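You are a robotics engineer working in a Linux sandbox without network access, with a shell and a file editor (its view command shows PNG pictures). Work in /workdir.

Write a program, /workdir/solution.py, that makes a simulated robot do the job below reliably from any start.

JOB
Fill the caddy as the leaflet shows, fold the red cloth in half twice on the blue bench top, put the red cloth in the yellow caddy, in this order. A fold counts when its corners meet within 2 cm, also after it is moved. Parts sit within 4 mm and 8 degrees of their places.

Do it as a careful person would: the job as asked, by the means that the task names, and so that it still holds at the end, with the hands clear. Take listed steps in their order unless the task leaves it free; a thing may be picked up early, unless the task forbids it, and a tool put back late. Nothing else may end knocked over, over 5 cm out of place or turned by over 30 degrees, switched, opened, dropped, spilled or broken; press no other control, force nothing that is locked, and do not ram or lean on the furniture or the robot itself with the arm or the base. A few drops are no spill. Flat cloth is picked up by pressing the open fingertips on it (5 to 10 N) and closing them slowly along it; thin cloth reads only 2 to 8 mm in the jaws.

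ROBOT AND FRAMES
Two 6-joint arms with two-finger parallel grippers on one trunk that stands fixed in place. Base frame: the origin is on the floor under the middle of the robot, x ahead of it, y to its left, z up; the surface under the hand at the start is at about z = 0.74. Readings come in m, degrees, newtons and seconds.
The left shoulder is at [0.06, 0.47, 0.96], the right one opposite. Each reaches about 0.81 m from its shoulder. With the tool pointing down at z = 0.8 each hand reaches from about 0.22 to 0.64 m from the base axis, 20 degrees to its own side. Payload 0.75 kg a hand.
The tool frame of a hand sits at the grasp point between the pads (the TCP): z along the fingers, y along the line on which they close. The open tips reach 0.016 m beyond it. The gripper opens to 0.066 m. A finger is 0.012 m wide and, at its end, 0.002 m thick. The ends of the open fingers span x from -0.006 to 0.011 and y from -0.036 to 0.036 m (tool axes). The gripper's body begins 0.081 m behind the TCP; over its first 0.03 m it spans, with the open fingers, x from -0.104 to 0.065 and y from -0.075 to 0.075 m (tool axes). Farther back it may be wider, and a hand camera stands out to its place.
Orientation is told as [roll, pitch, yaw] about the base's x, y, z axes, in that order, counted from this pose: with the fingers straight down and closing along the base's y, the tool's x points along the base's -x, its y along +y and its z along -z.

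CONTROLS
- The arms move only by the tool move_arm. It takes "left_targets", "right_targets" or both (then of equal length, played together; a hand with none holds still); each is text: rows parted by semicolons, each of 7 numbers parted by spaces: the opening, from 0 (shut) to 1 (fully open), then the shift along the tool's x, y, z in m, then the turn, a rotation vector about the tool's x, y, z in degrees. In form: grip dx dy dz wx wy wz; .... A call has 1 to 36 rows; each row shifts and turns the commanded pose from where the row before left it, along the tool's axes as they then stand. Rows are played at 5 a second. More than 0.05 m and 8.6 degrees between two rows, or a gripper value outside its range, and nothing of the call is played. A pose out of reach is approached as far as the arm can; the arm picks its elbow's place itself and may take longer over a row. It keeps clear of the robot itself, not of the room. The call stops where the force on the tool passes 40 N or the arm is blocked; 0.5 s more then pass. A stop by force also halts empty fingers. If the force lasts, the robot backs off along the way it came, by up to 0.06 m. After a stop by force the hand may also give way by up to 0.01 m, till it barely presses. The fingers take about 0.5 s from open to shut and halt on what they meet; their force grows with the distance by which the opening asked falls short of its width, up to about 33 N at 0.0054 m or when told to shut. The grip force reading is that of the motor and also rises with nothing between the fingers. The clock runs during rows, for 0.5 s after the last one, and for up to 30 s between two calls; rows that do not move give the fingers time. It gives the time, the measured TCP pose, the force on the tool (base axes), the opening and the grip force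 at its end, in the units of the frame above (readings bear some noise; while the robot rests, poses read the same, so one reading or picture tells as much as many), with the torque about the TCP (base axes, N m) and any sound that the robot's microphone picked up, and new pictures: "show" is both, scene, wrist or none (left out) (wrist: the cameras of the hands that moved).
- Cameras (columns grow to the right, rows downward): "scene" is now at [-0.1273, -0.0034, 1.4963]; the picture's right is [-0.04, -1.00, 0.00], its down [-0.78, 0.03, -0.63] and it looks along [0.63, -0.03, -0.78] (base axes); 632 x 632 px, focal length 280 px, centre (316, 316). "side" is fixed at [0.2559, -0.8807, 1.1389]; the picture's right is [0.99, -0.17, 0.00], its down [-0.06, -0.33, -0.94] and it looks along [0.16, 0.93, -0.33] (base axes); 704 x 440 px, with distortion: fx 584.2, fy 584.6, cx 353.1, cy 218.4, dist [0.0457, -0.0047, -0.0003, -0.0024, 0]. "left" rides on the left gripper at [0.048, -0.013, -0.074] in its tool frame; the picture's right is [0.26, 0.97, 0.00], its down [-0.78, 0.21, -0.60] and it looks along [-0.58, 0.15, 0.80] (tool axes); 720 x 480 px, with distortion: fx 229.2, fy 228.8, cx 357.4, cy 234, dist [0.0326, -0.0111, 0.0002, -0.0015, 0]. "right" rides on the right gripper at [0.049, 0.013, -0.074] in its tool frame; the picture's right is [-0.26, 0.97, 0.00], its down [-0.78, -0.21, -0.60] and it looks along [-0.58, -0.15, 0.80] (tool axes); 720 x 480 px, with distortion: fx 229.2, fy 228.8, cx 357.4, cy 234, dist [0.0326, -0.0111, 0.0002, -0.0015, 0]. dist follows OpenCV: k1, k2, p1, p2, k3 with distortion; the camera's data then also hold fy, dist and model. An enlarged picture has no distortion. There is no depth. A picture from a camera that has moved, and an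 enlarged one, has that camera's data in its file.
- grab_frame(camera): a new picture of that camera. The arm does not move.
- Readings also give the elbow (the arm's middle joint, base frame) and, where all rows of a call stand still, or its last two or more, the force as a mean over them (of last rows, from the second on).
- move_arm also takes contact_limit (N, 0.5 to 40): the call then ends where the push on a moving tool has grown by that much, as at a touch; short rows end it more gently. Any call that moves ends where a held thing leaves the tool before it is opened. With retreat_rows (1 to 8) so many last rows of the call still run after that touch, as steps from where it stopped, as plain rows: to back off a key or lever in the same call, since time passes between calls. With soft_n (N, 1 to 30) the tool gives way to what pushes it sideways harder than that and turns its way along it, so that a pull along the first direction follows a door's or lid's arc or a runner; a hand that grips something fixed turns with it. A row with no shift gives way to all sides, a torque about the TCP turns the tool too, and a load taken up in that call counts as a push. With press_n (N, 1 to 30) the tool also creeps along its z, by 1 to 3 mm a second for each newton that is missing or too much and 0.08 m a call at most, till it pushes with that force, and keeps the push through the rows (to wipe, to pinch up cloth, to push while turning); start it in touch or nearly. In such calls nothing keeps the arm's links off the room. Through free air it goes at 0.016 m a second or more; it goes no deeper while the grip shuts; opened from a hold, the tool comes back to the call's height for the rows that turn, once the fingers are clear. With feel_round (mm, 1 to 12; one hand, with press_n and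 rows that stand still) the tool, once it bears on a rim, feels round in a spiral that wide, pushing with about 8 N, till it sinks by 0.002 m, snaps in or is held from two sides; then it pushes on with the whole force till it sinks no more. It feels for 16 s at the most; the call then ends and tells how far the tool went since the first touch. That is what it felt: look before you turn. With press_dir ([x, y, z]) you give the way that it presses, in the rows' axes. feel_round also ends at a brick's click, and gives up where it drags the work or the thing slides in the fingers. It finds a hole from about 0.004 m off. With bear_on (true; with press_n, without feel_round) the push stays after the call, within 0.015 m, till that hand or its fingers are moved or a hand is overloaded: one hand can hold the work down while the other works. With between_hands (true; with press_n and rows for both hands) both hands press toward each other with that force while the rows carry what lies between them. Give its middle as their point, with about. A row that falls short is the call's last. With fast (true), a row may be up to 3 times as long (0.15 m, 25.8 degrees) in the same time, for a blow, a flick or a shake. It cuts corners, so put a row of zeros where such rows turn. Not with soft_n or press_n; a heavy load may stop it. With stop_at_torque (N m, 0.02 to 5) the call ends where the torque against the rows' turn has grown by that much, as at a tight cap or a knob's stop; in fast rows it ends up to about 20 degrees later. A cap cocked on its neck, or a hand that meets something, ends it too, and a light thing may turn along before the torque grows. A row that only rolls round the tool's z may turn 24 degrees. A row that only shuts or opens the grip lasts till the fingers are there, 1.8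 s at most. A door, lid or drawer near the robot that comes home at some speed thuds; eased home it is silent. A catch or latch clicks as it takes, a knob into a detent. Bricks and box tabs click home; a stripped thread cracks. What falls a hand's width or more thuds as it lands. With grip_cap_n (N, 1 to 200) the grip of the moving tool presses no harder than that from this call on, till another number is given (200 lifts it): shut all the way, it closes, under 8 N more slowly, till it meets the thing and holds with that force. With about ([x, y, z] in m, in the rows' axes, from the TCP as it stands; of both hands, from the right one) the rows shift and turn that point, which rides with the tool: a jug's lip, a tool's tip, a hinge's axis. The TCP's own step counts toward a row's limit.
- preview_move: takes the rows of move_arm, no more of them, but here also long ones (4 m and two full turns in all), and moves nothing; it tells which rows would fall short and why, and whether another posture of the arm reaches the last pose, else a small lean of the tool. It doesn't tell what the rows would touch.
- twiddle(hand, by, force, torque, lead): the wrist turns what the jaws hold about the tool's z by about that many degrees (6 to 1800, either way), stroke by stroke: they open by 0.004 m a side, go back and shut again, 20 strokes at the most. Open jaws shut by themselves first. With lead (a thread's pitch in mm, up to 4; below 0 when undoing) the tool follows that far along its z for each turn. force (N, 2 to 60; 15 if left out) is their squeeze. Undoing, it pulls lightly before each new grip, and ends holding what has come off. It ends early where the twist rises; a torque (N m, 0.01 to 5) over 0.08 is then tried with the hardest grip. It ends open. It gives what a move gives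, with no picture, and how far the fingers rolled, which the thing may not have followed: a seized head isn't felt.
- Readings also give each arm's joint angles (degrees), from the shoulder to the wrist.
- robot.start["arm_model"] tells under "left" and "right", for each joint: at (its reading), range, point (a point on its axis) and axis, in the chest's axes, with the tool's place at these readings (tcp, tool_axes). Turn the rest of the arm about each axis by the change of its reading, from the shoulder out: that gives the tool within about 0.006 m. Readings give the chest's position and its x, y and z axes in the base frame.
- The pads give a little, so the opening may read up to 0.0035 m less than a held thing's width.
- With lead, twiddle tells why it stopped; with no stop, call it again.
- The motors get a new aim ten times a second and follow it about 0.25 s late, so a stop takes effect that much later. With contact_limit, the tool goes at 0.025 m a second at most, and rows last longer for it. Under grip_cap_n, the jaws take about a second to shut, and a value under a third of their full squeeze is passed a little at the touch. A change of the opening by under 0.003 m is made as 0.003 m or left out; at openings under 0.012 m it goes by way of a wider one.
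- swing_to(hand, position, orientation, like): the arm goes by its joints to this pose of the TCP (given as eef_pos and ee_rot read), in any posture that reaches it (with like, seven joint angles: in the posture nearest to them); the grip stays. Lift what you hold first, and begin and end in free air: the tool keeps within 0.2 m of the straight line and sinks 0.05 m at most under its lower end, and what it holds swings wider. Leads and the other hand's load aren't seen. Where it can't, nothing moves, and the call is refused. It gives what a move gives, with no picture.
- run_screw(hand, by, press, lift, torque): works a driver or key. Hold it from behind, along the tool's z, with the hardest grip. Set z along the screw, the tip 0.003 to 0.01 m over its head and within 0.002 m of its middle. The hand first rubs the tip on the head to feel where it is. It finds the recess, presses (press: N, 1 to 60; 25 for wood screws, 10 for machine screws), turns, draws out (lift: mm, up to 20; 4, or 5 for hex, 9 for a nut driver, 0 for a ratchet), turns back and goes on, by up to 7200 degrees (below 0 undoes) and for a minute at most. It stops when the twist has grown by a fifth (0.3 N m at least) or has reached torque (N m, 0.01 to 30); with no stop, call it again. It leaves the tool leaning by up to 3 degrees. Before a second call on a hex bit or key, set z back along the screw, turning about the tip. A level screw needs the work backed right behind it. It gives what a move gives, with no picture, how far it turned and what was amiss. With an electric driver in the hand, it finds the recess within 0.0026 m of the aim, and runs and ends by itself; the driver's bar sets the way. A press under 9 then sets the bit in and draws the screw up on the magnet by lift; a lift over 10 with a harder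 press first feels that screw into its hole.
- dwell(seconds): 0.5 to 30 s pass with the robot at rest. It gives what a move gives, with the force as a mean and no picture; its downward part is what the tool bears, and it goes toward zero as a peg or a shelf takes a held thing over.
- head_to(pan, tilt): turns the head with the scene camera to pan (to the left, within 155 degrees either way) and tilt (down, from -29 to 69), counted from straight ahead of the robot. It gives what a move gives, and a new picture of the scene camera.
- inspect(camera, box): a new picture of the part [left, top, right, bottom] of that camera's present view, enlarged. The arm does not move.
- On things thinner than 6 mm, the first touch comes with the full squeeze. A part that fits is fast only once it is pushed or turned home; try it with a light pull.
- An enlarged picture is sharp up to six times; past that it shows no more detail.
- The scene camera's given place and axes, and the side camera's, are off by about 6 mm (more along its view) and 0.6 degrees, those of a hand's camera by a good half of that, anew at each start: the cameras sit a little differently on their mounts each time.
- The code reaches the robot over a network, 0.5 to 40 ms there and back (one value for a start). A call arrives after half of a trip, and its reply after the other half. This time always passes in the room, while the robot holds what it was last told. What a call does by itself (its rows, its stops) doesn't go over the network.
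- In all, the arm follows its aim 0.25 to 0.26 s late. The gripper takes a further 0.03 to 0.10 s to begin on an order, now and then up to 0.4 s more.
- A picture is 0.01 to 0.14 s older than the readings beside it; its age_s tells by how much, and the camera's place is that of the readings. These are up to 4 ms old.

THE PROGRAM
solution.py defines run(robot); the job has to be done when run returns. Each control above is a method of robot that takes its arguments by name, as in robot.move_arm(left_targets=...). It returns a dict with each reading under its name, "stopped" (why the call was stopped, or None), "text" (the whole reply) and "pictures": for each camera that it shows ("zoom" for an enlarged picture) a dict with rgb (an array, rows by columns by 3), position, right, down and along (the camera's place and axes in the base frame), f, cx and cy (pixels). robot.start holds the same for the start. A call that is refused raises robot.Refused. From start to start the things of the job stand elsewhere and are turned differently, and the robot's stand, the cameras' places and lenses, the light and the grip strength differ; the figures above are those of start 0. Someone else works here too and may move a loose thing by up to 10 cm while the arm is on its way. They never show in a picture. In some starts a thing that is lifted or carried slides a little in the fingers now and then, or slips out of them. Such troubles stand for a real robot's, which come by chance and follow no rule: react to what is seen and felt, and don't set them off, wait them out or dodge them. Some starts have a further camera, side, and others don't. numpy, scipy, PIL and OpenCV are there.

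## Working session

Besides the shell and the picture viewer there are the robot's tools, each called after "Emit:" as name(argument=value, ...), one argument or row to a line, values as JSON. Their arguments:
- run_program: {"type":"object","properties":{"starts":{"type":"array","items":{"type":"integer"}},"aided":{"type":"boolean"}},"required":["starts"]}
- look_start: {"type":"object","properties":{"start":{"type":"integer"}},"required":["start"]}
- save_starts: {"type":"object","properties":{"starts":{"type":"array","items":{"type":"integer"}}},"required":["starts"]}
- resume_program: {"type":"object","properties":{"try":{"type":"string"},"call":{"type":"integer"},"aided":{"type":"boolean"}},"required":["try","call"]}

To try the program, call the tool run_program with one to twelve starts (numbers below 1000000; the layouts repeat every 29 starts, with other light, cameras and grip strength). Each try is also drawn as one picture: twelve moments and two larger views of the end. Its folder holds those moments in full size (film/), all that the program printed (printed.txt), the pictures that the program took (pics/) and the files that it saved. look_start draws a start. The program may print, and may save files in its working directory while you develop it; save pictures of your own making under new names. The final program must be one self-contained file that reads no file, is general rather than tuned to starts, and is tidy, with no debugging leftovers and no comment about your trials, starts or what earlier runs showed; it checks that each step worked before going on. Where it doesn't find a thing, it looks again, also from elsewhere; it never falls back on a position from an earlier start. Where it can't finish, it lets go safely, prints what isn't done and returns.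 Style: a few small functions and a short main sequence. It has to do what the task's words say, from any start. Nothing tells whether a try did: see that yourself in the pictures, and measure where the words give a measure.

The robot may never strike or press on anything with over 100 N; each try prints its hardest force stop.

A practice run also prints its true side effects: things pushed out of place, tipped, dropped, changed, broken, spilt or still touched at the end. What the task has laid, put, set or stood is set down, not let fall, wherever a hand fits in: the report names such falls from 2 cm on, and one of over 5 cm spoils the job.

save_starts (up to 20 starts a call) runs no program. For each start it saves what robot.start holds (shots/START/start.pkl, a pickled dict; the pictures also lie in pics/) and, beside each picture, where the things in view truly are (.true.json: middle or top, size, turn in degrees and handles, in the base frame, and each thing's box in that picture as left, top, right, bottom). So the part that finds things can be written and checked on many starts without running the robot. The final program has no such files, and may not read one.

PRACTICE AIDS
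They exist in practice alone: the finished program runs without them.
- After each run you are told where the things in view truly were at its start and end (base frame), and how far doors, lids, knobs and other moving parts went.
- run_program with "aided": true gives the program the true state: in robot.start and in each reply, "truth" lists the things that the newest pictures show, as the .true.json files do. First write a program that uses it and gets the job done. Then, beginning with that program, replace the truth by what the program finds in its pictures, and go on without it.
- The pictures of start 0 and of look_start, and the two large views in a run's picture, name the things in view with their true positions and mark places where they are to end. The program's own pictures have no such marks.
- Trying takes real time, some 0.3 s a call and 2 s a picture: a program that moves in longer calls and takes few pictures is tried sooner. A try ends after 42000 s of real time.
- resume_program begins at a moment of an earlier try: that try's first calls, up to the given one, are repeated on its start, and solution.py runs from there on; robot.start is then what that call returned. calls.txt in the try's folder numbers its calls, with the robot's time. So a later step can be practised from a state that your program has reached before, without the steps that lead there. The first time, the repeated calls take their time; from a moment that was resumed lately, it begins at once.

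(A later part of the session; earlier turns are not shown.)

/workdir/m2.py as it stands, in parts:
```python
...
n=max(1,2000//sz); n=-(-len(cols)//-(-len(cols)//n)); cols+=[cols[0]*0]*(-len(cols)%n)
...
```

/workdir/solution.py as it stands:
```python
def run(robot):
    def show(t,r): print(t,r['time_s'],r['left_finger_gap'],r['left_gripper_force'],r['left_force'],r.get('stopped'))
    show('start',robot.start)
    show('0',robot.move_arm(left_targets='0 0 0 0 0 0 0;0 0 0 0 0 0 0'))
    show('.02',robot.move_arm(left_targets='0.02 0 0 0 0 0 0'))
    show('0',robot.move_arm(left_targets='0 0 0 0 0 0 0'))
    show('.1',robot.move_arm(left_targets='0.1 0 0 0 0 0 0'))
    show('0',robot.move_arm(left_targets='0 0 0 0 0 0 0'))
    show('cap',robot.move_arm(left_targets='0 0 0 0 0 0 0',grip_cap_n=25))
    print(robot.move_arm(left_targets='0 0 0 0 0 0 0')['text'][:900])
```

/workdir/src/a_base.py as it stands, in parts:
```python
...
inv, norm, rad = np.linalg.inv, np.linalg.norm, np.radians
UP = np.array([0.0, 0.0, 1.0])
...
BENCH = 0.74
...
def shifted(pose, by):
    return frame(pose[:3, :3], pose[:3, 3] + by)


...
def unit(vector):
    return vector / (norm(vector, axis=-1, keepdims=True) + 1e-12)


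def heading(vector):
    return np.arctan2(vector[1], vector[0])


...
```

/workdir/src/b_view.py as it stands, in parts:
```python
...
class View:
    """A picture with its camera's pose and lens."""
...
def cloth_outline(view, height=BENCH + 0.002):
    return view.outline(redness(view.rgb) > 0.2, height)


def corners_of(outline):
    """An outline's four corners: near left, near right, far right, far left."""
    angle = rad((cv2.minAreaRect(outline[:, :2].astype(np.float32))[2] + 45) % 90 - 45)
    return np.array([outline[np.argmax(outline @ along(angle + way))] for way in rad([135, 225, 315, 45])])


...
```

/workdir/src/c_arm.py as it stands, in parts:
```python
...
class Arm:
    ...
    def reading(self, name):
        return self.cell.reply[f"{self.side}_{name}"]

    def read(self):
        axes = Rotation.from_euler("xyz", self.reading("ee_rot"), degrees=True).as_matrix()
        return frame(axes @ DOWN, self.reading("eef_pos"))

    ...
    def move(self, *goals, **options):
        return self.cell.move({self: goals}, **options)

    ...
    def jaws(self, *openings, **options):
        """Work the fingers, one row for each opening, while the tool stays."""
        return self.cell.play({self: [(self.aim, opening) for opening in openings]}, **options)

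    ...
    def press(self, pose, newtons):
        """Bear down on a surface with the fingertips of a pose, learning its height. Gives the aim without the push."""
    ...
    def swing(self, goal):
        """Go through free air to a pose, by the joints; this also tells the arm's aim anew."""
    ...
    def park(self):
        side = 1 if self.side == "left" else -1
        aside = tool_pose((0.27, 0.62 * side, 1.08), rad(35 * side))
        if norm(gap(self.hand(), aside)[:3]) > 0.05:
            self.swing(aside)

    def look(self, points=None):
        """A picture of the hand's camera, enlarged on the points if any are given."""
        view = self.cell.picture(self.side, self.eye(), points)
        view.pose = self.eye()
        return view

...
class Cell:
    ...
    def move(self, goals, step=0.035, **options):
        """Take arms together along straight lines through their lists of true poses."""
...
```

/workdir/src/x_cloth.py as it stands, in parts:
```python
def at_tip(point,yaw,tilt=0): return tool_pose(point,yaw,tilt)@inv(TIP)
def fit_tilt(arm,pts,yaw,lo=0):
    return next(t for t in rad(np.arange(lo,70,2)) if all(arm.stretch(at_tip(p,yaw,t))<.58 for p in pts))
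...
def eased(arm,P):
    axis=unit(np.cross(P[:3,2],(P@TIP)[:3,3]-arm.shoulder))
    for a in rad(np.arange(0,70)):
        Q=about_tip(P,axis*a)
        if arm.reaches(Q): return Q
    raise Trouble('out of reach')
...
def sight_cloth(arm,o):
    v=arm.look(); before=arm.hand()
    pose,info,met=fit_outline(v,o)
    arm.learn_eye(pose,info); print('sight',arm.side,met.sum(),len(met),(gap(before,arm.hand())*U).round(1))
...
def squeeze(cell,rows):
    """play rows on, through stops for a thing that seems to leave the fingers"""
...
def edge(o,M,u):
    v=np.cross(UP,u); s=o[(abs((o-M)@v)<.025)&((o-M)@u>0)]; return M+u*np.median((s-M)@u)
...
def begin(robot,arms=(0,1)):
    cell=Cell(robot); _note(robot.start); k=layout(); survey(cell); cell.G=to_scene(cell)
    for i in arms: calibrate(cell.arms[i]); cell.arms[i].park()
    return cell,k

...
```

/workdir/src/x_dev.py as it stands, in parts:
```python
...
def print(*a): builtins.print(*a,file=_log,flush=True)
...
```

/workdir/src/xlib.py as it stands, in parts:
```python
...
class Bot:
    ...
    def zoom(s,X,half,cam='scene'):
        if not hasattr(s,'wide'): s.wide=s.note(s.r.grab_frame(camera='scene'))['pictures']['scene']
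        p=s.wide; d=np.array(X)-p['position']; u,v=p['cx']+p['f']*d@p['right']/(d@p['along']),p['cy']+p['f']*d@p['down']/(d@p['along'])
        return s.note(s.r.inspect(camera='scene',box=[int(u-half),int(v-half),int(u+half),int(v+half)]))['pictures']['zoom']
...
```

```bash
cd /workdir && cat src/b_view.py | sed -n 1,400p | awk '/^class View/,/^def sample/' ; awk '/^def redness/,0' src/b_view.py; cat m2.py m3.py lg.sh mk.sh; ls runs/029_start12/pics | head -40 | tr '\n' ' '
```

```text
class View:
    """A picture with its camera's pose and lens."""

    def __init__(self, picture):
        axes = np.c_[picture["right"], picture["down"], picture["along"]]
        self.rgb = cv2.GaussianBlur(picture["rgb"].astype(np.float32), (0, 0), 0.8)
        self.told = frame(Rotation.from_matrix(axes).as_matrix(), picture["position"])
        self.pose = self.told
        self.focal = np.array([picture["f"], picture.get("fy", picture["f"])])
        self.centre = np.array([picture["cx"], picture["cy"]]) - 0.5
        self.dist = np.array(picture.get("dist", np.zeros(5)), float)

    def pixel(self, points, pose=None):
        """Where points of the base frame show; those behind the camera fall outside."""
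        local = apply(inv(self.pose if pose is None else pose), points)
        x, y = (np.clip(local[..., i] / np.maximum(local[..., 2], 1e-4), -2.2, 2.2) for i in (0, 1))
        k1, k2, p1, p2, k3 = self.dist
        r = np.minimum(x * x + y * y, 4)
        return self.centre + self.focal * np.stack(
            [x * k + 2 * p1 * x * y + p2 * (r + 2 * x * x), y * k + p1 * (r + 2 * y * y) + 2 * p2 * x * y], -1)

    def on_plane(self, pixels, height):
        """The points at a given height that show at pixels of an undistorted picture."""
        flat = (pixels - self.centre) / self.focal
        rays = np.insert(flat, 2, 1, axis=-1) @ self.pose[:3, :3].T
        return self.pose[:3, 3] + rays * (height - self.pose[2, 3]) / rays[..., 2:]

    def outline(self, mask, height):
        """The outline of the mask's largest patch, taken to lie at a given height."""
        mask = cv2.morphologyEx(mask.astype(np.uint8), cv2.MORPH_CLOSE, np.ones((3, 3)))
        patches = cv2.findContours(mask, cv2.RETR_EXTERNAL, cv2.CHAIN_APPROX_NONE)[0]
        if not patches:
            raise Trouble("nothing of that colour is in view")
        return self.on_plane(max(patches, key=cv2.contourArea)[:, 0], height)

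    def box(self, points):
        """The part of the picture that holds the points."""
        pixels, size = self.pixel(points), np.array(self.rgb.shape[1::-1])
        low, high = np.clip(pixels.min(0), 0, size), np.clip(pixels.max(0), 0, size)
        half = size / 2 * np.clip(((high - low) / size).max(), 1 / 6, 1)
        middle = np.clip((low + high) / 2, half, size - half)
        return [int(round(v)) for v in np.r_[middle - half, middle + half]]


def sample(image, pixels):
def redness(rgb):
    """About 0.6 on the cloth; below 0.2 on the bench, the caddy and wood."""
    red, green, blue = np.moveaxis(rgb, -1, 0)
    return (red - green - np.abs(green - blue)) / (red + 20)


def cloth_outline(view, height=BENCH + 0.002):
    return view.outline(redness(view.rgb) > 0.2, height)


def corners_of(outline):
    """An outline's four corners: near left, near right, far right, far left."""
    angle = rad((cv2.minAreaRect(outline[:, :2].astype(np.float32))[2] + 45) % 90 - 45)
    return np.array([outline[np.argmax(outline @ along(angle + way))] for way in rad([135, 225, 315, 45])])


def fit_outline(view, outline, spread=(0.008, 0.015), reaches=(24, 12, 6, 4)):
    """The camera pose from which the cloth's outline looks as it does, its information, and the edges met."""
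    red, edges = redness(view.rgb), np.stack([outline[:-12:8], outline[12::8]])

    def strength(pixels):
        rows = sample(red, pixels)
        return (rows[:, :-4] - rows[:, 4:]) / 0.1 * (sample(view.rgb.max(2), pixels)[:, 4:] > 70)

    x, information, met = fit_edges(lambda x: view.pixel(edges, view.pose @ nudge(x)),
                                    strength, np.repeat(spread, 3), reaches)
    return view.pose @ nudge(x), information, met


import sys,glob,cv2,numpy as np
# m2.py run size spec...  one column per start; spec like zoom:-1 left:-3
run,sz=sys.argv[1],int(sys.argv[2]); cols=[]
for d in sorted(glob.glob(f'runs/{run}*'),key=lambda d:int(d.split('start')[-1])):
    col=[]
    for sp in sys.argv[3:]:
        pat,i=sp.split(':'); fs=sorted(glob.glob(f'{d}/pics/*{pat}.png'))
        try: f=fs[int(i)]; im=cv2.imread(f)
        except IndexError: f='x/none.png'; im=np.zeros((10,10,3),np.uint8)
        im=cv2.resize(im,(sz,sz if pat=='zoom' else sz*2//3),interpolation=cv2.INTER_AREA); t=d.split('start')[-1]+':'+f.split('/')[-1][:3]
        cv2.putText(im,t,(3,14),0,0.45,(0,0,0),3); cv2.putText(im,t,(3,14),0,0.45,(0,255,255),1); col.append(im)
    cols.append(np.vstack(col))
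n=max(1,2000//sz); n=-(-len(cols)//-(-len(cols)//n)); cols+=[cols[0]*0]*(-len(cols)%n)
cv2.imwrite('v/a.png',np.vstack([np.hstack(cols[i:i+n]) for i in range(0,len(cols),n)]))
import sys,glob,cv2,numpy as np
# m3.py out cols width  run_start:cam:idx[:x0,y0,x1,y1] ...
cols,w=int(sys.argv[1]),int(sys.argv[2]); ims=[]
for sp in sys.argv[3:]:
    p=sp.split(':'); r,s=p[0].split('_'); fs=sorted(glob.glob(f'runs/{r}_start{s}/pics/*{p[1]}.png')); f=fs[int(p[2])]; im=cv2.imread(f)
    if len(p)>3: a,b,c,d=map(int,p[3].split(',')); im=im[b:d,a:c]
    im=cv2.resize(im,(w,w*2//3),interpolation=cv2.INTER_CUBIC); t=s+':'+f.split('/')[-1][:3]
    cv2.putText(im,t,(3,14),0,0.45,(0,0,0),3); cv2.putText(im,t,(3,14),0,0.45,(0,255,255),1); ims.append(im)
ims+=[ims[0]*0]*(-len(ims)%cols)
cv2.imwrite('v/a.png',np.vstack([np.hstack(ims[i:i+cols]) for i in range(0,len(ims),cols)]))
#!/bin/bash
# lg.sh run pattern
for d in /workdir/runs/$1*; do echo "== $(basename $d)"; grep -E "$2" $d/log.txt | sed 's/array//g' | cut -c1-${3:-170}; done
#!/bin/bash
cd /workdir; cat src/a_base.py src/b_view.py src/b_item.py src/c_arm.py $(for f in "$@"; do echo src/$f.py; done) > solution.py; python3 -m py_compile solution.py; date
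000_left.json 000_left.png 000_right.json 000_right.png 000_scene.json 000_scene.png 000_side.json 000_side.png 003_scene.json 003_scene.png 004_zoom.json 004_zoom.png 006_left.json 006_left.png 009_zoom.json 009_zoom.png 011_zoom.json 011_zoom.png 013_zoom.json 013_zoom.png 017_right.json 017_right.png 019_zoom.json 019_zoom.png 021_zoom.json 021_zoom.png 024_zoom.json 024_zoom.png 026_zoom.json 026_zoom.png 029_left.json 029_left.png 034_right.json 034_right.png 065_zoom.json 065_zoom.png 073_zoom.json 073_zoom.png 076_left.json 076_left.png 
```

```bash
cd /workdir && cat > t19.py <<'E'
import glob,json,cv2,numpy as np,re
exec(open('src/a_base.py').read()+open('src/b_view.py').read())
np.set_printoptions(precision=1,suppress=True,linewidth=170)
def load(f):
    j=json.load(open(f[:-4]+'.json')); j['rgb']=cv2.imread(f)[...,::-1]; return View(j)
for d in sorted(glob.glob('runs/029*')):
    for name in ('026_zoom','065_zoom'):
        fs=sorted(glob.glob(d+'/pics/*zoom.png'))
        f=fs[7] if name=='026_zoom' else fs[9] if len(fs)>9 else fs[-1]
        v=load(f); o=cloth_outline(v); c=corners_of(o); out=[]
        for i in range(4):
            a,b=c[i],c[(i+1)%4]; u=unit(b-a); n=np.cross(u,UP); n*=np.sign(n@(a-c.mean(0))); s=(o-a)@u/norm(b-a); h=(o-a)@n
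            out.append(np.array([np.median(h[(abs(s-t)<.04)&(abs(h)<.03)])*1e3 for t in np.linspace(.05,.95,7)]))
        print(d[-7:],f[-12:],*out)
E
python3 t19.py 2>&1 | tail -12; python3 m2.py 029 420 zoom:7 zoom:9
```

```text
start12 026_zoom.png [ 1.2 -3.5 -9.2 -5.6 -5.7 -0.2  2.6] [-0.2 -1.   2.7  6.8  4.7  1.5  1.3] [ 1.7  1.3  4.8 11.4 10.6  5.8  2.4] [-1.3 -6.4 -6.4 -4.5 -5.3 -4.9 -0.8]
start12 073_zoom.png [ 1.1 -4.6 -4.3 -3.  -5.7 -0.4  0.9] [ 1.1  0.7 -0.4 -0.8 -0.3  1.2  1.7] [ 1.7  4.2  7.9 15.6 13.1 11.7  8.2] [-0.8 -2.4 -4.3 -5.4 -5.7 -4.8 -2.3]
start16 026_zoom.png [ 1.1 -3.2 -9.4 -6.5 -6.2 -0.7  2.7] [ 1.2 -0.1  3.8  7.2  4.5  1.5  1.4] [ 0.9  1.7  4.6 11.6 10.   5.9  3. ] [-2.1 -7.  -6.6 -4.6 -5.2 -4.7 -0.5]
start16 065_zoom.png [ 3.3  9.3 12.2 12.1 11.2  6.   3.8] [ 2.   2.8  0.9 -0.4  0.3  1.   1.6] [ 1.3  2.7  4.1 11.6 10.5  5.8  3.6] [ 3.6  2.5  0.8 -0.8 -2.  -1.6  0.4]
start21 026_zoom.png [ 1.9  3.7 -2.7 -0.8 -1.9  2.2  3.5] [-0.7 -1.5  2.2  6.1  4.1  1.   0.6] [ 1.8  2.6  4.9 11.8  9.9  5.5  2.4] [-0.9 -5.9 -5.9 -3.9 -4.3 -4.4 -0.6]
start21 065_zoom.png [ 9.8  6.5  0.  -4.4 -9.8 -1.3 -0.3] [ 0.6  0.7 -0.1 -0.   0.2  0.8  1.3] [ 2.6  6.8 11.1 17.8 15.8 10.2  4.7] [4.8 9.1 6.8 4.  2.  1.3 1.9]
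start22 026_zoom.png [ 2.9  5.8 -1.8 -0.5 -1.6  2.2  3.2] [ 0.  -1.   3.1  6.3  4.2  1.   0.5] [ 2.   2.7  5.4 12.1 10.3  5.9  2.7] [-1.4 -6.3 -6.3 -4.1 -4.3 -4.4 -0.6]
start22 026_zoom.png [ 2.9  5.8 -1.8 -0.5 -1.6  2.2  3.2] [ 0.  -1.   3.1  6.3  4.2  1.   0.5] [ 2.   2.7  5.4 12.1 10.3  5.9  2.7] [-1.4 -6.3 -6.3 -4.1 -4.3 -4.4 -0.6]
start23 026_zoom.png [ 1.1 -2.8 -9.4 -6.2 -5.7  0.2  2.4] [ 0.2 -0.7  2.7  6.2  4.3  1.2  0.8] [ 1.4  1.7  4.5 11.6  9.7  5.1  2.6] [-1.2 -6.3 -6.1 -4.2 -5.  -4.7 -0.7]
start23 071_zoom.png [-1.5 -3.9 -3.2 -2.3 -3.9 -3.1  0.3] [ 0.7  0.3 -1.  -1.4 -1.  -0.4  0.2] [ 3.2  7.  10.9 19.5 17.4 13.8  8.3] [  0.9  -0.3  -1.9  -2.7  -2.5  -0.9 -11.1]
start28 026_zoom.png [ 0.3 -3.9 -9.6 -6.4 -6.  -0.6  2.3] [-0.3 -1.   3.2  6.2  4.1  1.   0.7] [ 1.5  1.9  4.8 11.7 10.1  5.7  2.7] [-1.4 -6.1 -5.6 -3.6 -4.3 -3.6  0.6]
start28 054_zoom.png [ -4.   -8.   -6.9  -4.5  -8.6 -14.1  -3.8] [-13.6  14.8  11.    6.9   3.8   1.7  -8.8] [10.  16.6 17.7 15.7 15.2 14.7  4.8] [-12.7  12.2  10.6   6.6   4.    2.5   0.7]
```

View /workdir/v/a.png

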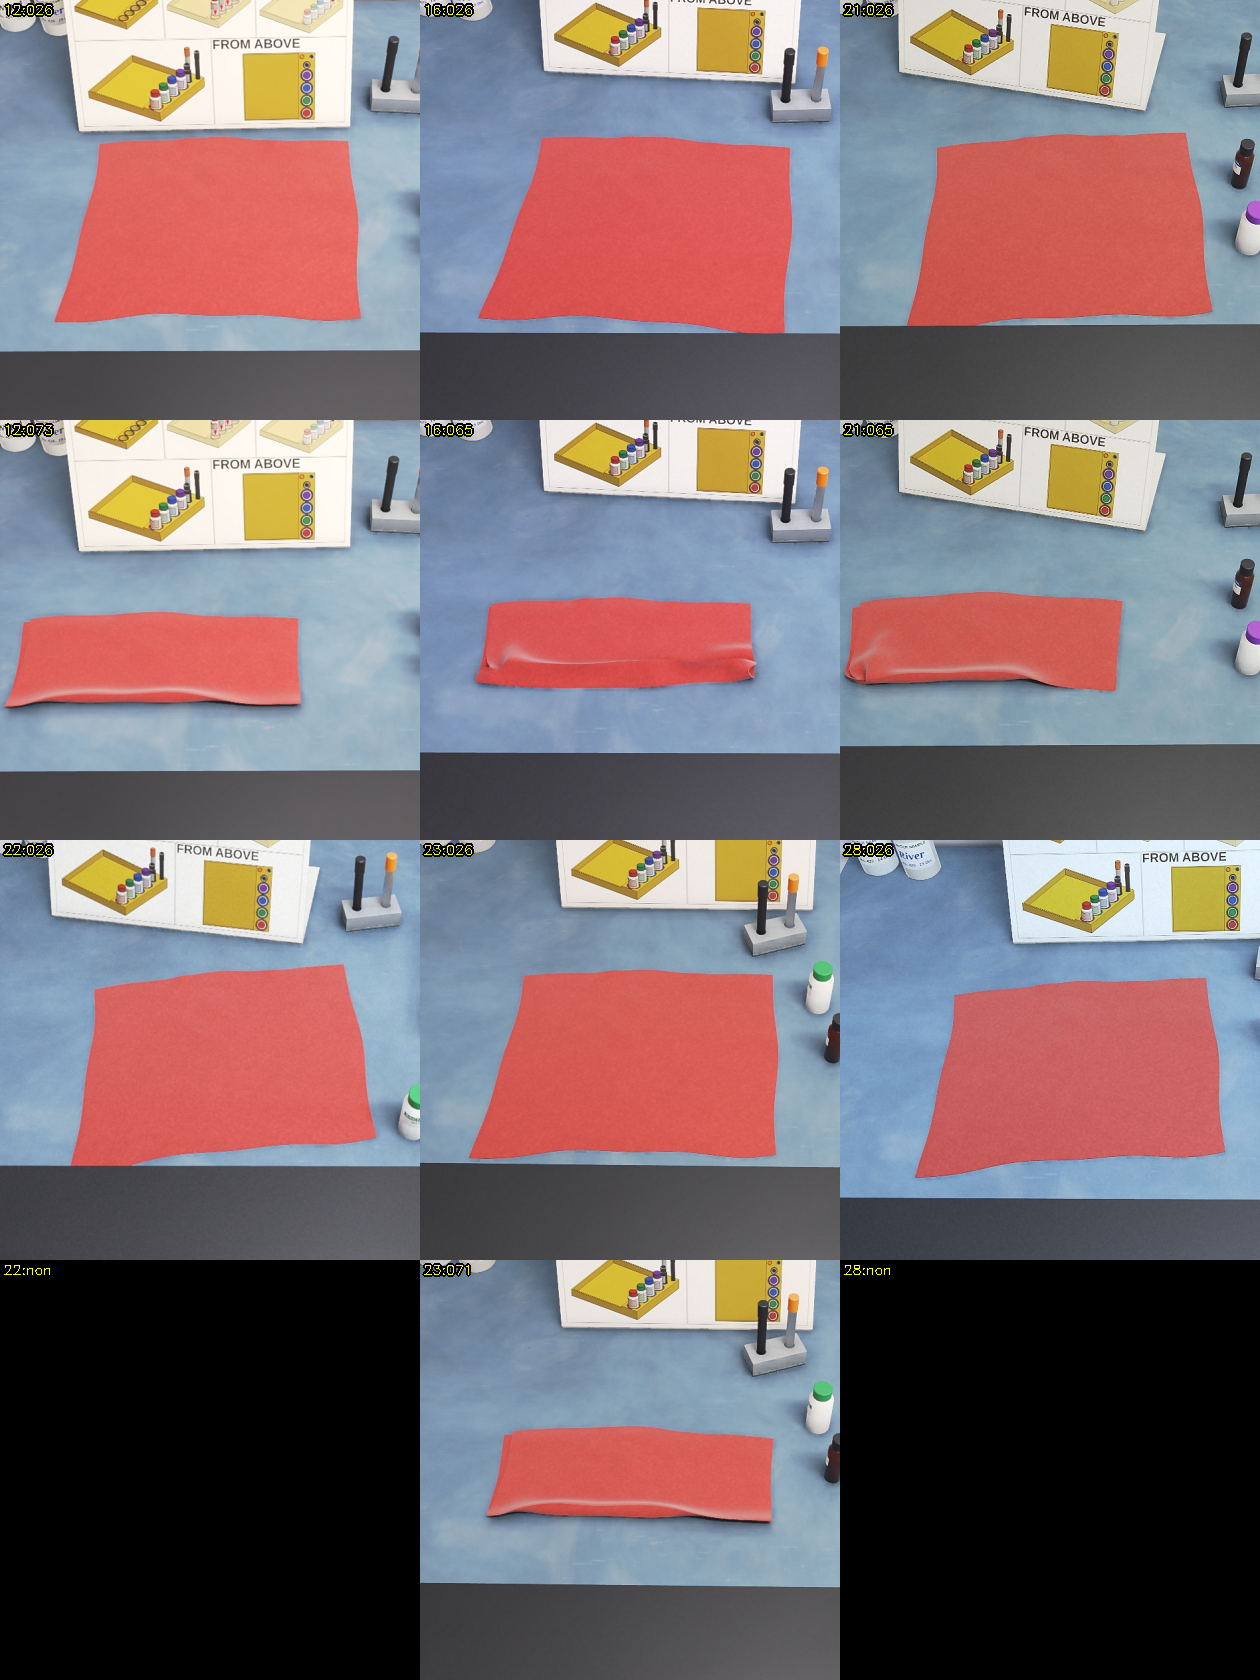

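```bash
cd /workdir && for r in 021 022 023 024 025 026 027 028; do d=$(ls -d runs/${r}_* | head -1); echo "#### $r: $(grep -n 'fold1(cell' $d/solution.py | tail -1 | cut -c1-150)"; for e in runs/${r}_*; do echo "$(basename $e) $(grep -E '^1done' $e/log.txt 2>/dev/null| head -1|cut -c1-120)"; done; done
```

```text
#### 021: 854:    o=fold1(cell,mid,rad(rho))
021_start12 1done cloth [[356, 236, 2], [377, -144, 2], [422, -157, 1], [359, 218, 1]] 0.768 0.53
021_start21 1done cloth [[352, 264, 1], [347, -118, 3], [357, -127, 1], [351, 245, 1]] 0.758 0.54
021_start6 1done cloth [[442, 208, 1], [317, -150, 2], [477, -174, 1], [431, 175, 1]] 0.772 0.51
021_start7 1done cloth [[477, 222, 3], [242, -81, 4], [247, -91, 1], [481, 207, 1]] 0.761 0.53
#### 022: 856:    o=fold1(cell,mid,rad(rho))
022_start12 1done cloth [[489, 235, 3], [222, -36, 3], [219, -49, 1], [485, 221, 1]] 0.758 0.55
022_start21 1done cloth [[331, 281, 1], [326, -102, 3], [337, -119, 1], [330, 262, 1]] 0.764 0.52
022_start6 1done cloth [[598, 182, 1], [264, -1, 3], [253, -27, 1], [571, 172, 1]] 0.758 0.54
022_start7 1done cloth [[645, 132, 1], [262, 125, 2], [262, 85, 1], [636, 80, 1]] 0.758 0.56
#### 023: 864:    o=fold1(cell,(.38,.07),0,way=-1); save(cell)
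023_start12 1done cloth [[438, 256, 1], [434, -124, 1], [413, -143, 1], [443, 237, 2]] 0.759 0.53
023_start19 1done cloth [[438, 265, 1], [432, -117, 1], [434, -128, 2], [443, 255, 2]] 0.759 0.54
023_start21 1done cloth [[430, 270, 1], [434, -112, 1], [434, -124, 2], [436, 259, 2]] 0.759 0.55
023_start6 1done cloth [[436, 266, 1], [440, -114, 1], [417, -134, 1], [440, 246, 2]] 0.759 0.52
#### 024: 909:        o=fold1(cell,(.39,.16),0,way=1,off=.002); save(cell)
024_start12 1done cloth [[435, 336, 1], [448, -46, 1], [447, -59, 2], [444, 323, 2]] 0.759 0.54
024_start16 1done cloth [[346, 364, 1], [328, -16, 4], [333, -24, 1], [401, 341, 1]] 0.762 0.51
024_start19 1done cloth [[448, 342, 1], [437, -39, 1], [436, -49, 2], [461, 328, 1]] 0.761 0.54
024_start21 1done cloth [[441, 337, 1], [439, -44, 1], [440, -54, 2], [454, 321, 1]] 0.76 0.53
024_start22 1done cloth [[346, 362, 4], [336, -17, 1], [383, -32, 1], [351, 345, 1]] 0.767 0.51
024_start6 1done cloth [[344, 369, 2], [333, -13, 4], [341, -21, 1], [344, 351, 1]] 0.758 0.53
#### 025: 930:    o=fold1(cell,(.40,.14),0,way=-1,off=.001); save(cell)
025_start12 1done cloth [[444, 338, 1], [462, -40, 1], [460, -53, 1], [453, 326, 2]] 0.759 0.52
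025_start16 1done cloth [[423, 350, 1], [447, -31, 1], [445, -45, 1], [458, 336, 1]] 0.764 0.51
025_start19 1done cloth [[453, 337, 1], [447, -45, 1], [449, -54, 2], [460, 323, 3]] 0.759 0.53
025_start21 1done cloth [[455, 335, 1], [451, -46, 1], [453, -58, 2], [460, 324, 2]] 0.759 0.53
025_start22 1done cloth [[453, 335, 1], [455, -46, 1], [456, -54, 2], [429, 321, 3]] 0.763 0.52
025_start6 1done cloth [[456, 334, 1], [450, -47, 1], [452, -58, 2], [462, 320, 2]] 0.759 0.53
#### 026: 929:    o=fold1(cell,(.40,.14),0,way=-1,off=.002); save(cell)
026_start12 1done cloth [[447, 342, 1], [465, -38, 1], [464, -48, 2], [455, 328, 2]] 0.759 0.53
026_start16 1done cloth [[454, 332, 1], [452, -51, 1], [453, -62, 2], [460, 320, 2]] 0.758 0.54
026_start19 1done cloth [[451, 327, 1], [447, -51, 1], [438, -63, 3], [461, 315, 2]] 0.769 0.51
026_start21 1done cloth [[447, 338, 1], [451, -44, 1], [453, -54, 2], [455, 323, 2]] 0.759 0.53
026_start22 1done cloth [[460, 327, 1], [455, -51, 1], [454, -64, 1], [465, 314, 3]] 0.759 0.53
026_start23 1done cloth [[445, 343, 1], [456, -39, 1], [458, -49, 2], [454, 330, 2]] 0.759 0.53
026_start28 1done cloth [[458, 343, 1], [441, -39, 1], [441, -49, 2], [462, 330, 3]] 0.759 0.53
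026_start6 1done cloth [[455, 340, 1], [446, -42, 1], [445, -51, 2], [463, 326, 2]] 0.759 0.52
#### 027: 979:    o=fold1(cell,(.40,.15),0,way=-1,off=.002); save(cell)
027_start12 1done cloth [[445, 347, 1], [456, -36, 1], [455, -45, 2], [453, 334, 2]] 0.759 0.53
027_start16 1done cloth [[455, 348, 1], [453, -33, 1], [456, -43, 2], [459, 336, 2]] 0.759 0.53
027_start21 1done cloth [[505, -152, 1], [429, -485, 6], [439, -504, 6], [524, -176, 1]] 0.798 0.38
027_start22 
027_start23 1done cloth [[449, 348, 1], [452, -35, 1], [453, -44, 2], [455, 335, 2]] 0.759 0.53
027_start28 1done cloth [[436, 369, 1], [435, -14, 1], [436, -21, 2], [435, 359, 3]] 0.764 0.51
#### 028: 1012:    o=fold1(cell,(.40,.15),0,way=-1,off=.002); save(cell)
028_start12 1done cloth [[446, 346, 1], [455, -36, 1], [455, -47, 2], [454, 332, 3]] 0.759 0.53
028_start14 1done cloth [[470, 341, 1], [456, -40, 1], [460, -52, 2], [477, 329, 2]] 0.759 0.54
028_start15 1done cloth [[451, 355, 1], [455, -28, 1], [455, -37, 2], [461, 340, 2]] 0.759 0.54
028_start16 1done cloth [[426, 358, 1], [452, -23, 1], [453, -43, 1], [448, 338, 1]] 0.768 0.52
028_start19 1done cloth [[454, 345, 1], [457, -35, 1], [458, -46, 2], [461, 332, 2]] 0.759 0.54
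028_start21 1done cloth [[443, 345, 1], [453, -36, 1], [456, -46, 2], [451, 332, 2]] 0.76 0.51
028_start22 1done cloth [[449, 365, 1], [443, -17, 1], [441, -24, 2], [456, 355, 1]] 0.759 0.52
028_start23 1done cloth [[452, 341, 1], [454, -41, 1], [457, -53, 2], [459, 329, 2]] 0.758 0.54
028_start28 1done cloth [[452, 357, 1], [452, -24, 1], [452, -35, 2], [459, 342, 2]] 0.759 0.54
028_start6 1done cloth [[452, 350, 1], [453, -32, 1], [452, -42, 2], [461, 337, 2]] 0.759 0.53
```

```bash
cd /workdir && python3 m3.py 4 420 024_16:zoom:8:0,100,632,521 024_22:zoom:8:0,100,632,521 025_16:zoom:8:0,100,632,521 028_16:zoom:8:0,100,632,521 024_16:zoom:9:0,150,632,571 024_22:zoom:9:0,150,632,571 025_16:zoom:9:0,150,632,571 028_16:zoom:9:0,150,632,571  025_22:zoom:9:0,150,632,571 026_19:zoom:9:0,150,632,571 027_28:zoom:9:0,150,632,571 024_6:zoom:9:0,150,632,571; python3 -c "
import cv2,glob;print(cv2.imread(sorted(glob.glob('/workdir/runs/024_start16/pics/*zoom.png'))[8]).shape)"
```

```text
(632, 632, 3)
```

View /workdir/v/a.png

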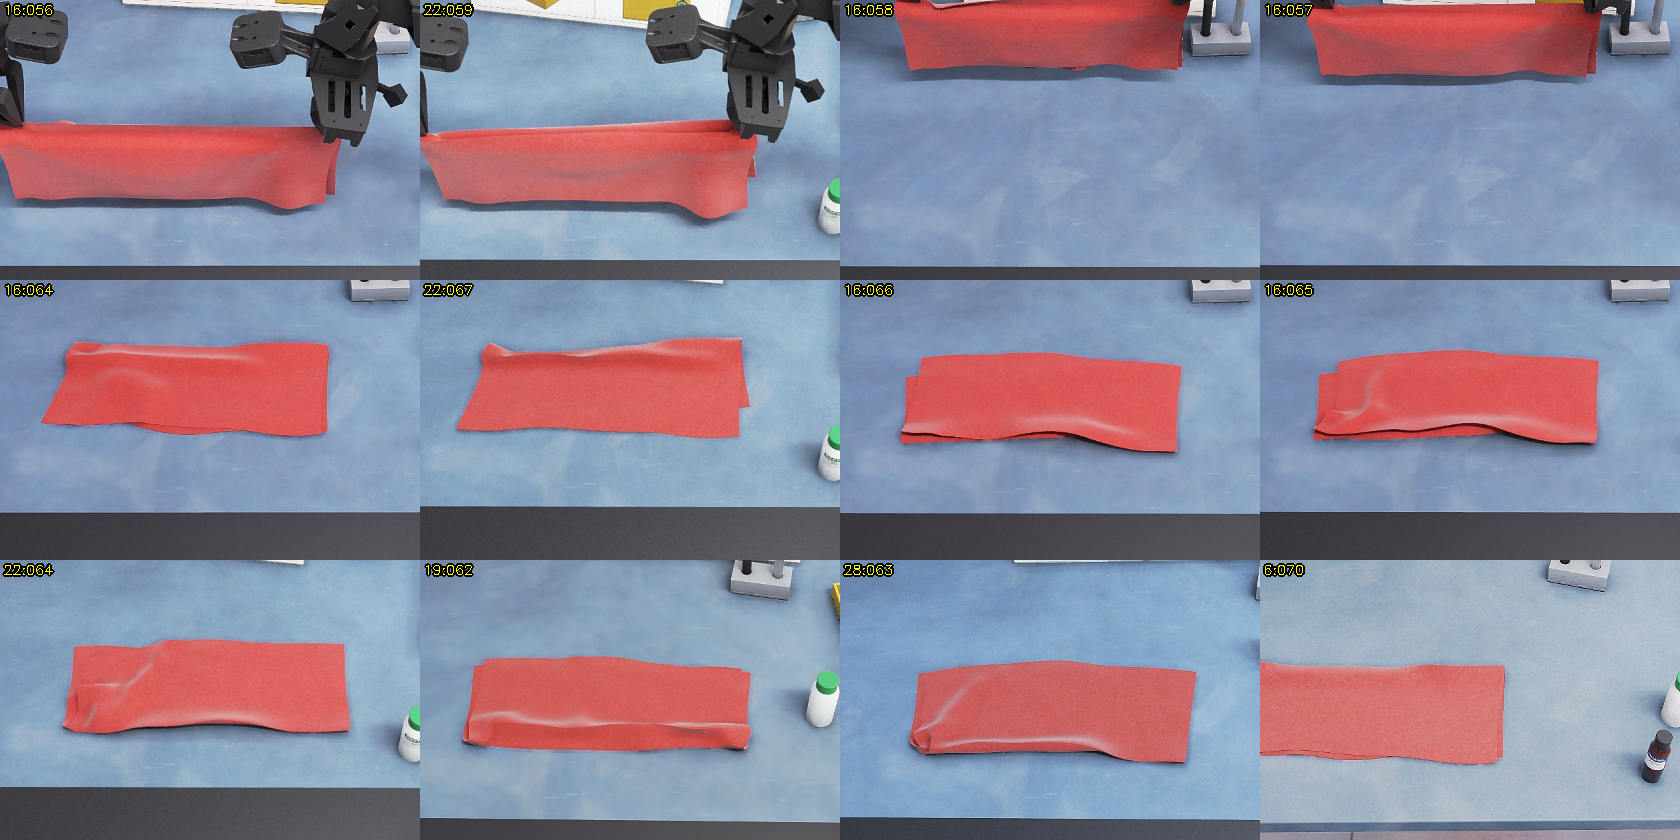

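```bash
cd /workdir && ls runs/029_start16/pics/*left.png runs/029_start23/pics/*left.png | tr '\n' ' '; python3 m3.py 3 560 029_16:left:3:180,60,540,300 029_16:left:4:180,60,540,300 029_16:left:5:180,60,540,300 029_23:left:4:180,60,540,300 029_23:left:5:180,60,540,300 029_23:left:6:180,60,540,300
```

```text
runs/029_start16/pics/000_left.png runs/029_start16/pics/006_left.png runs/029_start16/pics/029_left.png runs/029_start16/pics/068_left.png runs/029_start16/pics/075_left.png runs/029_start16/pics/082_left.png runs/029_start16/pics/087_left.png runs/029_start23/pics/000_left.png runs/029_start23/pics/006_left.png runs/029_start23/pics/029_left.png runs/029_start23/pics/074_left.png runs/029_start23/pics/080_left.png runs/029_start23/pics/086_left.png runs/029_start23/pics/091_left.png 
```

View /workdir/v/a.png

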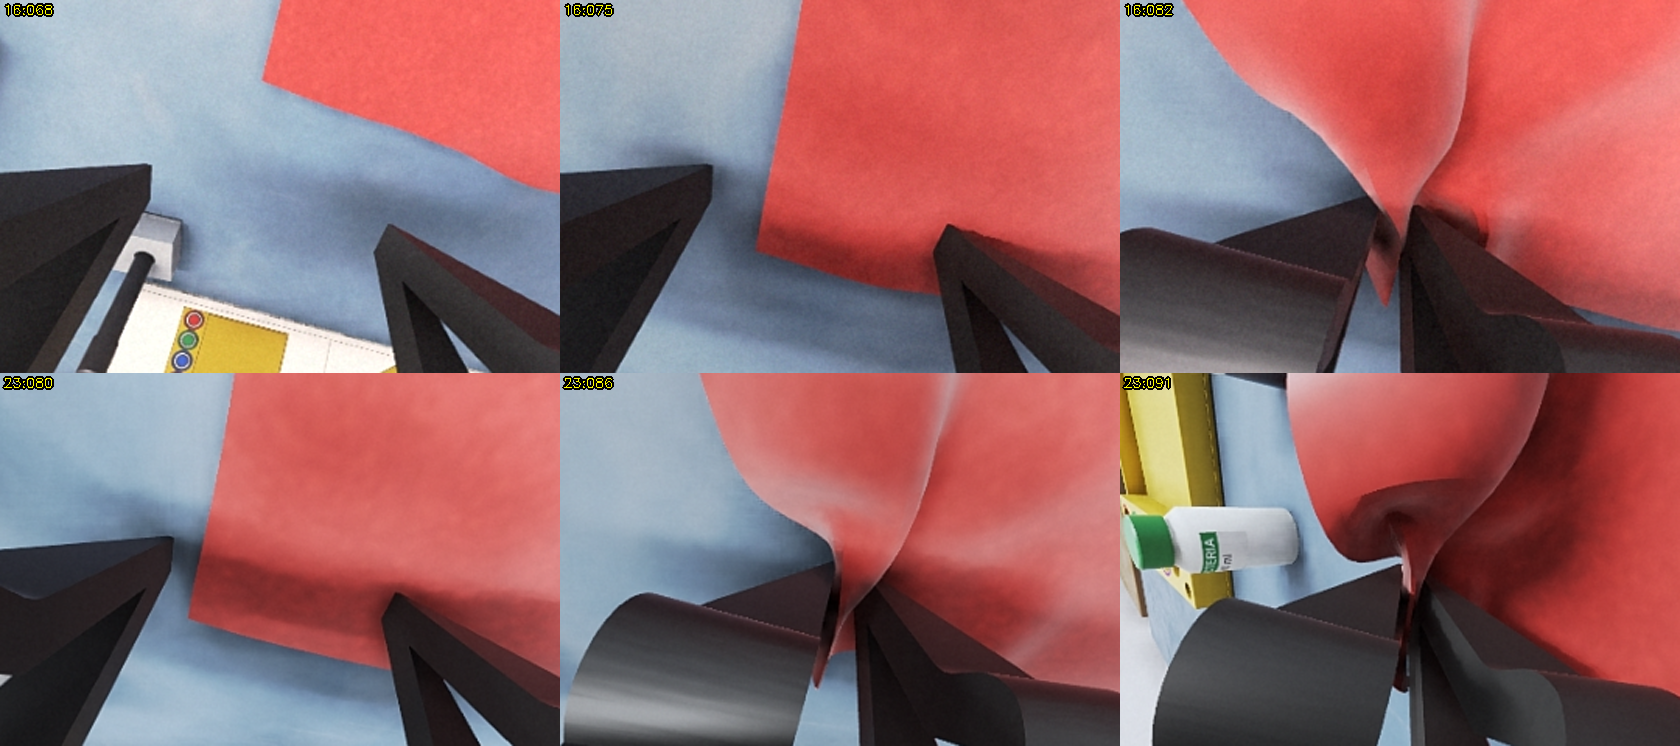

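```bash
cd /workdir && cat > t20.py <<'E'
import glob,re,numpy as np
for d in sorted(glob.glob('runs/02[4-9]*')):
    try: t=open(d+'/log.txt').read()
    except: continue
    u=re.search(r'1up cloth (\[\[.*\]\]) .*\n(.*)',t); e=re.search(r'1done cloth (\[\[.*\]\])',t); s=re.findall(r'shut [lr] .* gap (\S+) (\S+)',t)[:2]
    if not(u and e): continue
    a=np.array(eval(u[1])); b=np.array(eval(e[1]))
    print(d[5:].replace('start',''),'hang zN,zF L',a[0,2],a[3,2],'R',a[1,2],a[2,2],'| dz',a[0,2]-a[3,2],a[1,2]-a[2,2],'| done dx',b[3,0]-b[0,0],b[2,0]-b[1,0],'dy',b[3,1]-b[0,1],b[2,1]-b[1,1],u[2],[x[0] for x in s])
E
python3 t20.py
```

```text
024_12 hang zN,zF L 44 39 R 47 48 | dz 5 -1 | done dx 9 -1 dy -13 -13 [0.0022, 0.0026] ['0.0059', '0.0026']
024_16 hang zN,zF L 56 55 R 43 46 | dz 1 -3 | done dx 55 5 dy -23 -8 [0.0024, 0.0024] ['0.0073', '0.0024']
024_19 hang zN,zF L 43 42 R 41 45 | dz 1 -4 | done dx 13 -1 dy -14 -10 [0.0023, 0.0026] ['0.0023', '0.0062']
024_21 hang zN,zF L 41 40 R 44 46 | dz 1 -2 | done dx 13 1 dy -16 -10 [0.0022, 0.0022] ['0.0022', '0.0067']
024_22 hang zN,zF L 47 43 R 59 70 | dz 4 -11 | done dx 5 47 dy -17 -15 [0.0025, 0.002] ['0.0026', '0.0021']
024_6 hang zN,zF L 46 43 R 45 48 | dz 3 -3 | done dx 0 8 dy -18 -8 [0.0025, 0.0025] ['0.0025', '0.0071']
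025_12 hang zN,zF L 44 39 R 59 58 | dz 5 1 | done dx 9 -2 dy -12 -13 [0.0026, 0.0026] ['0.0026', '0.0026']
025_16 hang zN,zF L 62 53 R 59 61 | dz 9 -2 | done dx 35 -2 dy -14 -14 [0.0024, 0.0024] ['0.0066', '0.0024']
025_19 hang zN,zF L 44 42 R 41 41 | dz 2 0 | done dx 7 2 dy -14 -9 [0.0023, 0.0026] ['0.0026', '0.0062']
025_21 hang zN,zF L 39 38 R 45 45 | dz 1 0 | done dx 5 2 dy -11 -12 [0.0019, 0.0022] ['0.007', '0.0064']
025_22 hang zN,zF L 45 70 R 54 51 | dz -25 3 | done dx -24 1 dy -14 -8 [0.0022, 0.0025] ['0.0061', '0.0061']
025_6 hang zN,zF L 45 44 R 50 49 | dz 1 1 | done dx 6 2 dy -14 -11 [0.0024, 0.0025] ['0.0025', '0.0071']
026_12 hang zN,zF L 43 39 R 61 59 | dz 4 2 | done dx 8 -1 dy -14 -10 [0.0026, 0.0026] ['0.0067', '0.0074']
026_16 hang zN,zF L 41 38 R 44 43 | dz 3 1 | done dx 6 1 dy -12 -11 [0.0024, 0.0024] ['0.007', '0.0066']
026_19 hang zN,zF L 54 48 R 62 68 | dz 6 -6 | done dx 10 -9 dy -12 -12 [0.0021, 0.0021] ['0.0021', '0.0021']
026_21 hang zN,zF L 44 40 R 44 44 | dz 4 0 | done dx 8 2 dy -15 -10 [0.0026, 0.0026] ['0.007', '0.0067']
026_22 hang zN,zF L 42 30 R 50 52 | dz 12 -2 | done dx 5 -1 dy -13 -13 [0.0019, 0.0024] ['0.0077', '0.0025']
026_23 hang zN,zF L 43 42 R 48 47 | dz 1 1 | done dx 9 2 dy -13 -10 [0.0026, 0.0026] ['0.0026', '0.0026']
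026_28 hang zN,zF L 41 40 R 46 45 | dz 1 1 | done dx 4 0 dy -13 -10 [0.0026, 0.0026] ['0.0026', '0.0075']
026_6 hang zN,zF L 47 42 R 49 49 | dz 5 0 | done dx 8 -1 dy -14 -9 [0.0025, 0.0025] ['0.0071', '0.0025']
027_12 hang zN,zF L 43 40 R 48 46 | dz 3 2 | done dx 8 -1 dy -13 -9 [0.0026, 0.0026] ['0.0026', '0.0026']
027_16 hang zN,zF L 41 40 R 44 46 | dz 1 -2 | done dx 4 3 dy -12 -10 [0.0024, 0.0024] ['0.0073', '0.0066']
027_21 hang zN,zF L 56 53 R 67 68 | dz 3 -1 | done dx 19 10 dy -24 -19 [0.0019, 0.0019] ['0.0019', '0.0022']
027_23 hang zN,zF L 43 41 R 47 45 | dz 2 2 | done dx 6 1 dy -13 -9 [0.0026, 0.0026] ['0.0026', '0.0026']
027_28 hang zN,zF L 42 42 R 47 48 | dz 0 -1 | done dx -1 1 dy -10 -7 [0.002, 0.0026] ['0.002', '0.0026']
028_12 hang zN,zF L 43 39 R 48 49 | dz 4 -1 | done dx 8 0 dy -14 -11 [0.0026, 0.0026] ['0.0074', '0.0026']
028_14 hang zN,zF L 31 27 R 32 34 | dz 4 -2 | done dx 7 4 dy -12 -12 [0.002, 0.0026] ['0.0089', '0.0026']
028_15 hang zN,zF L 46 41 R 44 44 | dz 5 0 | done dx 10 0 dy -15 -9 [0.0024, 0.0026] ['0.0026', '0.0026']
028_16 hang zN,zF L 53 48 R 41 40 | dz 5 1 | done dx 22 1 dy -20 -20 [0.0021, 0.0024] ['0.0066', '0.0024']
028_19 hang zN,zF L 41 40 R 54 54 | dz 1 0 | done dx 7 1 dy -13 -11 [0.0021, 0.0026] ['0.0052', '0.007']
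028_21 hang zN,zF L 48 46 R 49 50 | dz 2 -1 | done dx 8 3 dy -13 -10 [0.0022, 0.0022] ['0.0067', '0.0083']
028_22 hang zN,zF L 44 42 R 58 60 | dz 2 -2 | done dx 7 -2 dy -10 -7 [0.0019, 0.0025] ['0.002', '0.0025']
028_23 hang zN,zF L 39 36 R 44 43 | dz 3 1 | done dx 7 3 dy -12 -12 [0.002, 0.0026] ['0.0066', '0.0026']
028_28 hang zN,zF L 44 44 R 54 57 | dz 0 -3 | done dx 7 0 dy -15 -11 [0.0026, 0.0026] ['0.0026', '0.008']
028_6 hang zN,zF L 48 46 R 43 43 | dz 2 0 | done dx 9 -1 dy -13 -10 [0.0024, 0.0025] ['0.0025', '0.0025']
029_12 hang zN,zF L 35 33 R 45 45 | dz 2 0 | done dx 5 2 dy -9 -11 [0.0022, 0.0026] ['0.0078', '0.007']
029_16 hang zN,zF L 39 60 R 47 49 | dz -21 -2 | done dx 4 1 dy -4 -1 [0.0024, 0.0021] ['0.0049', '0.0063']
029_21 hang zN,zF L 53 51 R 56 59 | dz 2 -3 | done dx 8 -2 dy -10 -9 [0.0022, 0.0022] ['0.0022', '0.007']
029_23 hang zN,zF L 32 27 R 46 46 | dz 5 0 | done dx 7 2 dy -11 -11 [0.0019, 0.0026] ['0.0071', '0.0065']
```

```bash
cd /workdir && cat > src/e20.py <<'E'
@guarded
def run(robot):
    cell,k=begin(robot); L,R=cell.arms
    o=see(cell); c=corners_of(o); c[:,2]=BENCH+.001
    X=unit(c[3]+c[2]-c[0]-c[1]); Y=np.cross(UP,X); hx=heading(X); M=c.mean(0)
    rng=np.random.default_rng(k)
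    for a,s in ((L,1),(R,-1)):
        first=True
        for op,n in [(.22,6),(.3,6),(.38,6),(.46,6),(.3,10),(.38,10),(.3,3),(.38,3),(.22,6),(.3,6),(.38,6),(.46,6)]:
            B=edge(o,M+X*rng.uniform(-.04,.04),Y*s)-Y*s*.022
            P=at_tip(B,hx-s*np.pi/2,fit_tilt(a,[B],hx-s*np.pi/2,10))
            if first: a.swing(eased(a,shifted(P,UP*.14))); sight_cloth(a,o); first=False
            a.jaws(op); light=a.press(P,n); pushed=a.aim
            squeeze(cell,{a:[(pushed,x) for x in np.r_[np.linspace(op,0,6)[1:],0,0]]}); g=a.reading('finger_gap'),a.reading('gripper_force')
            squeeze(cell,{a:[(light,0)]})
            try: a.move(eased(a,shifted(P,UP*.04)),step=.02)
            except Trouble as t: print(t); a.stopped=False
            a.look()
            print('TRIAL',a.side[0],op,n,g,a.reading('finger_gap'),a.reading('gripper_force'),'top',TRUTH['red cloth']['top_z'],'tilt',round(np.degrees(np.arccos(-P[2,2]))))
            try: a.move(shifted(P,UP*.006+Y*s*.002),step=.02)
            except Trouble as t: print(t); a.stopped=False
            a.jaws(op+.1); a.move(eased(a,shifted(P,UP*.04)))
        a.park(); o=see(cell)
E
./mk.sh x_dev x_cloth y_cloth e20
```

```text
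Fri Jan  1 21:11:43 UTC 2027
```

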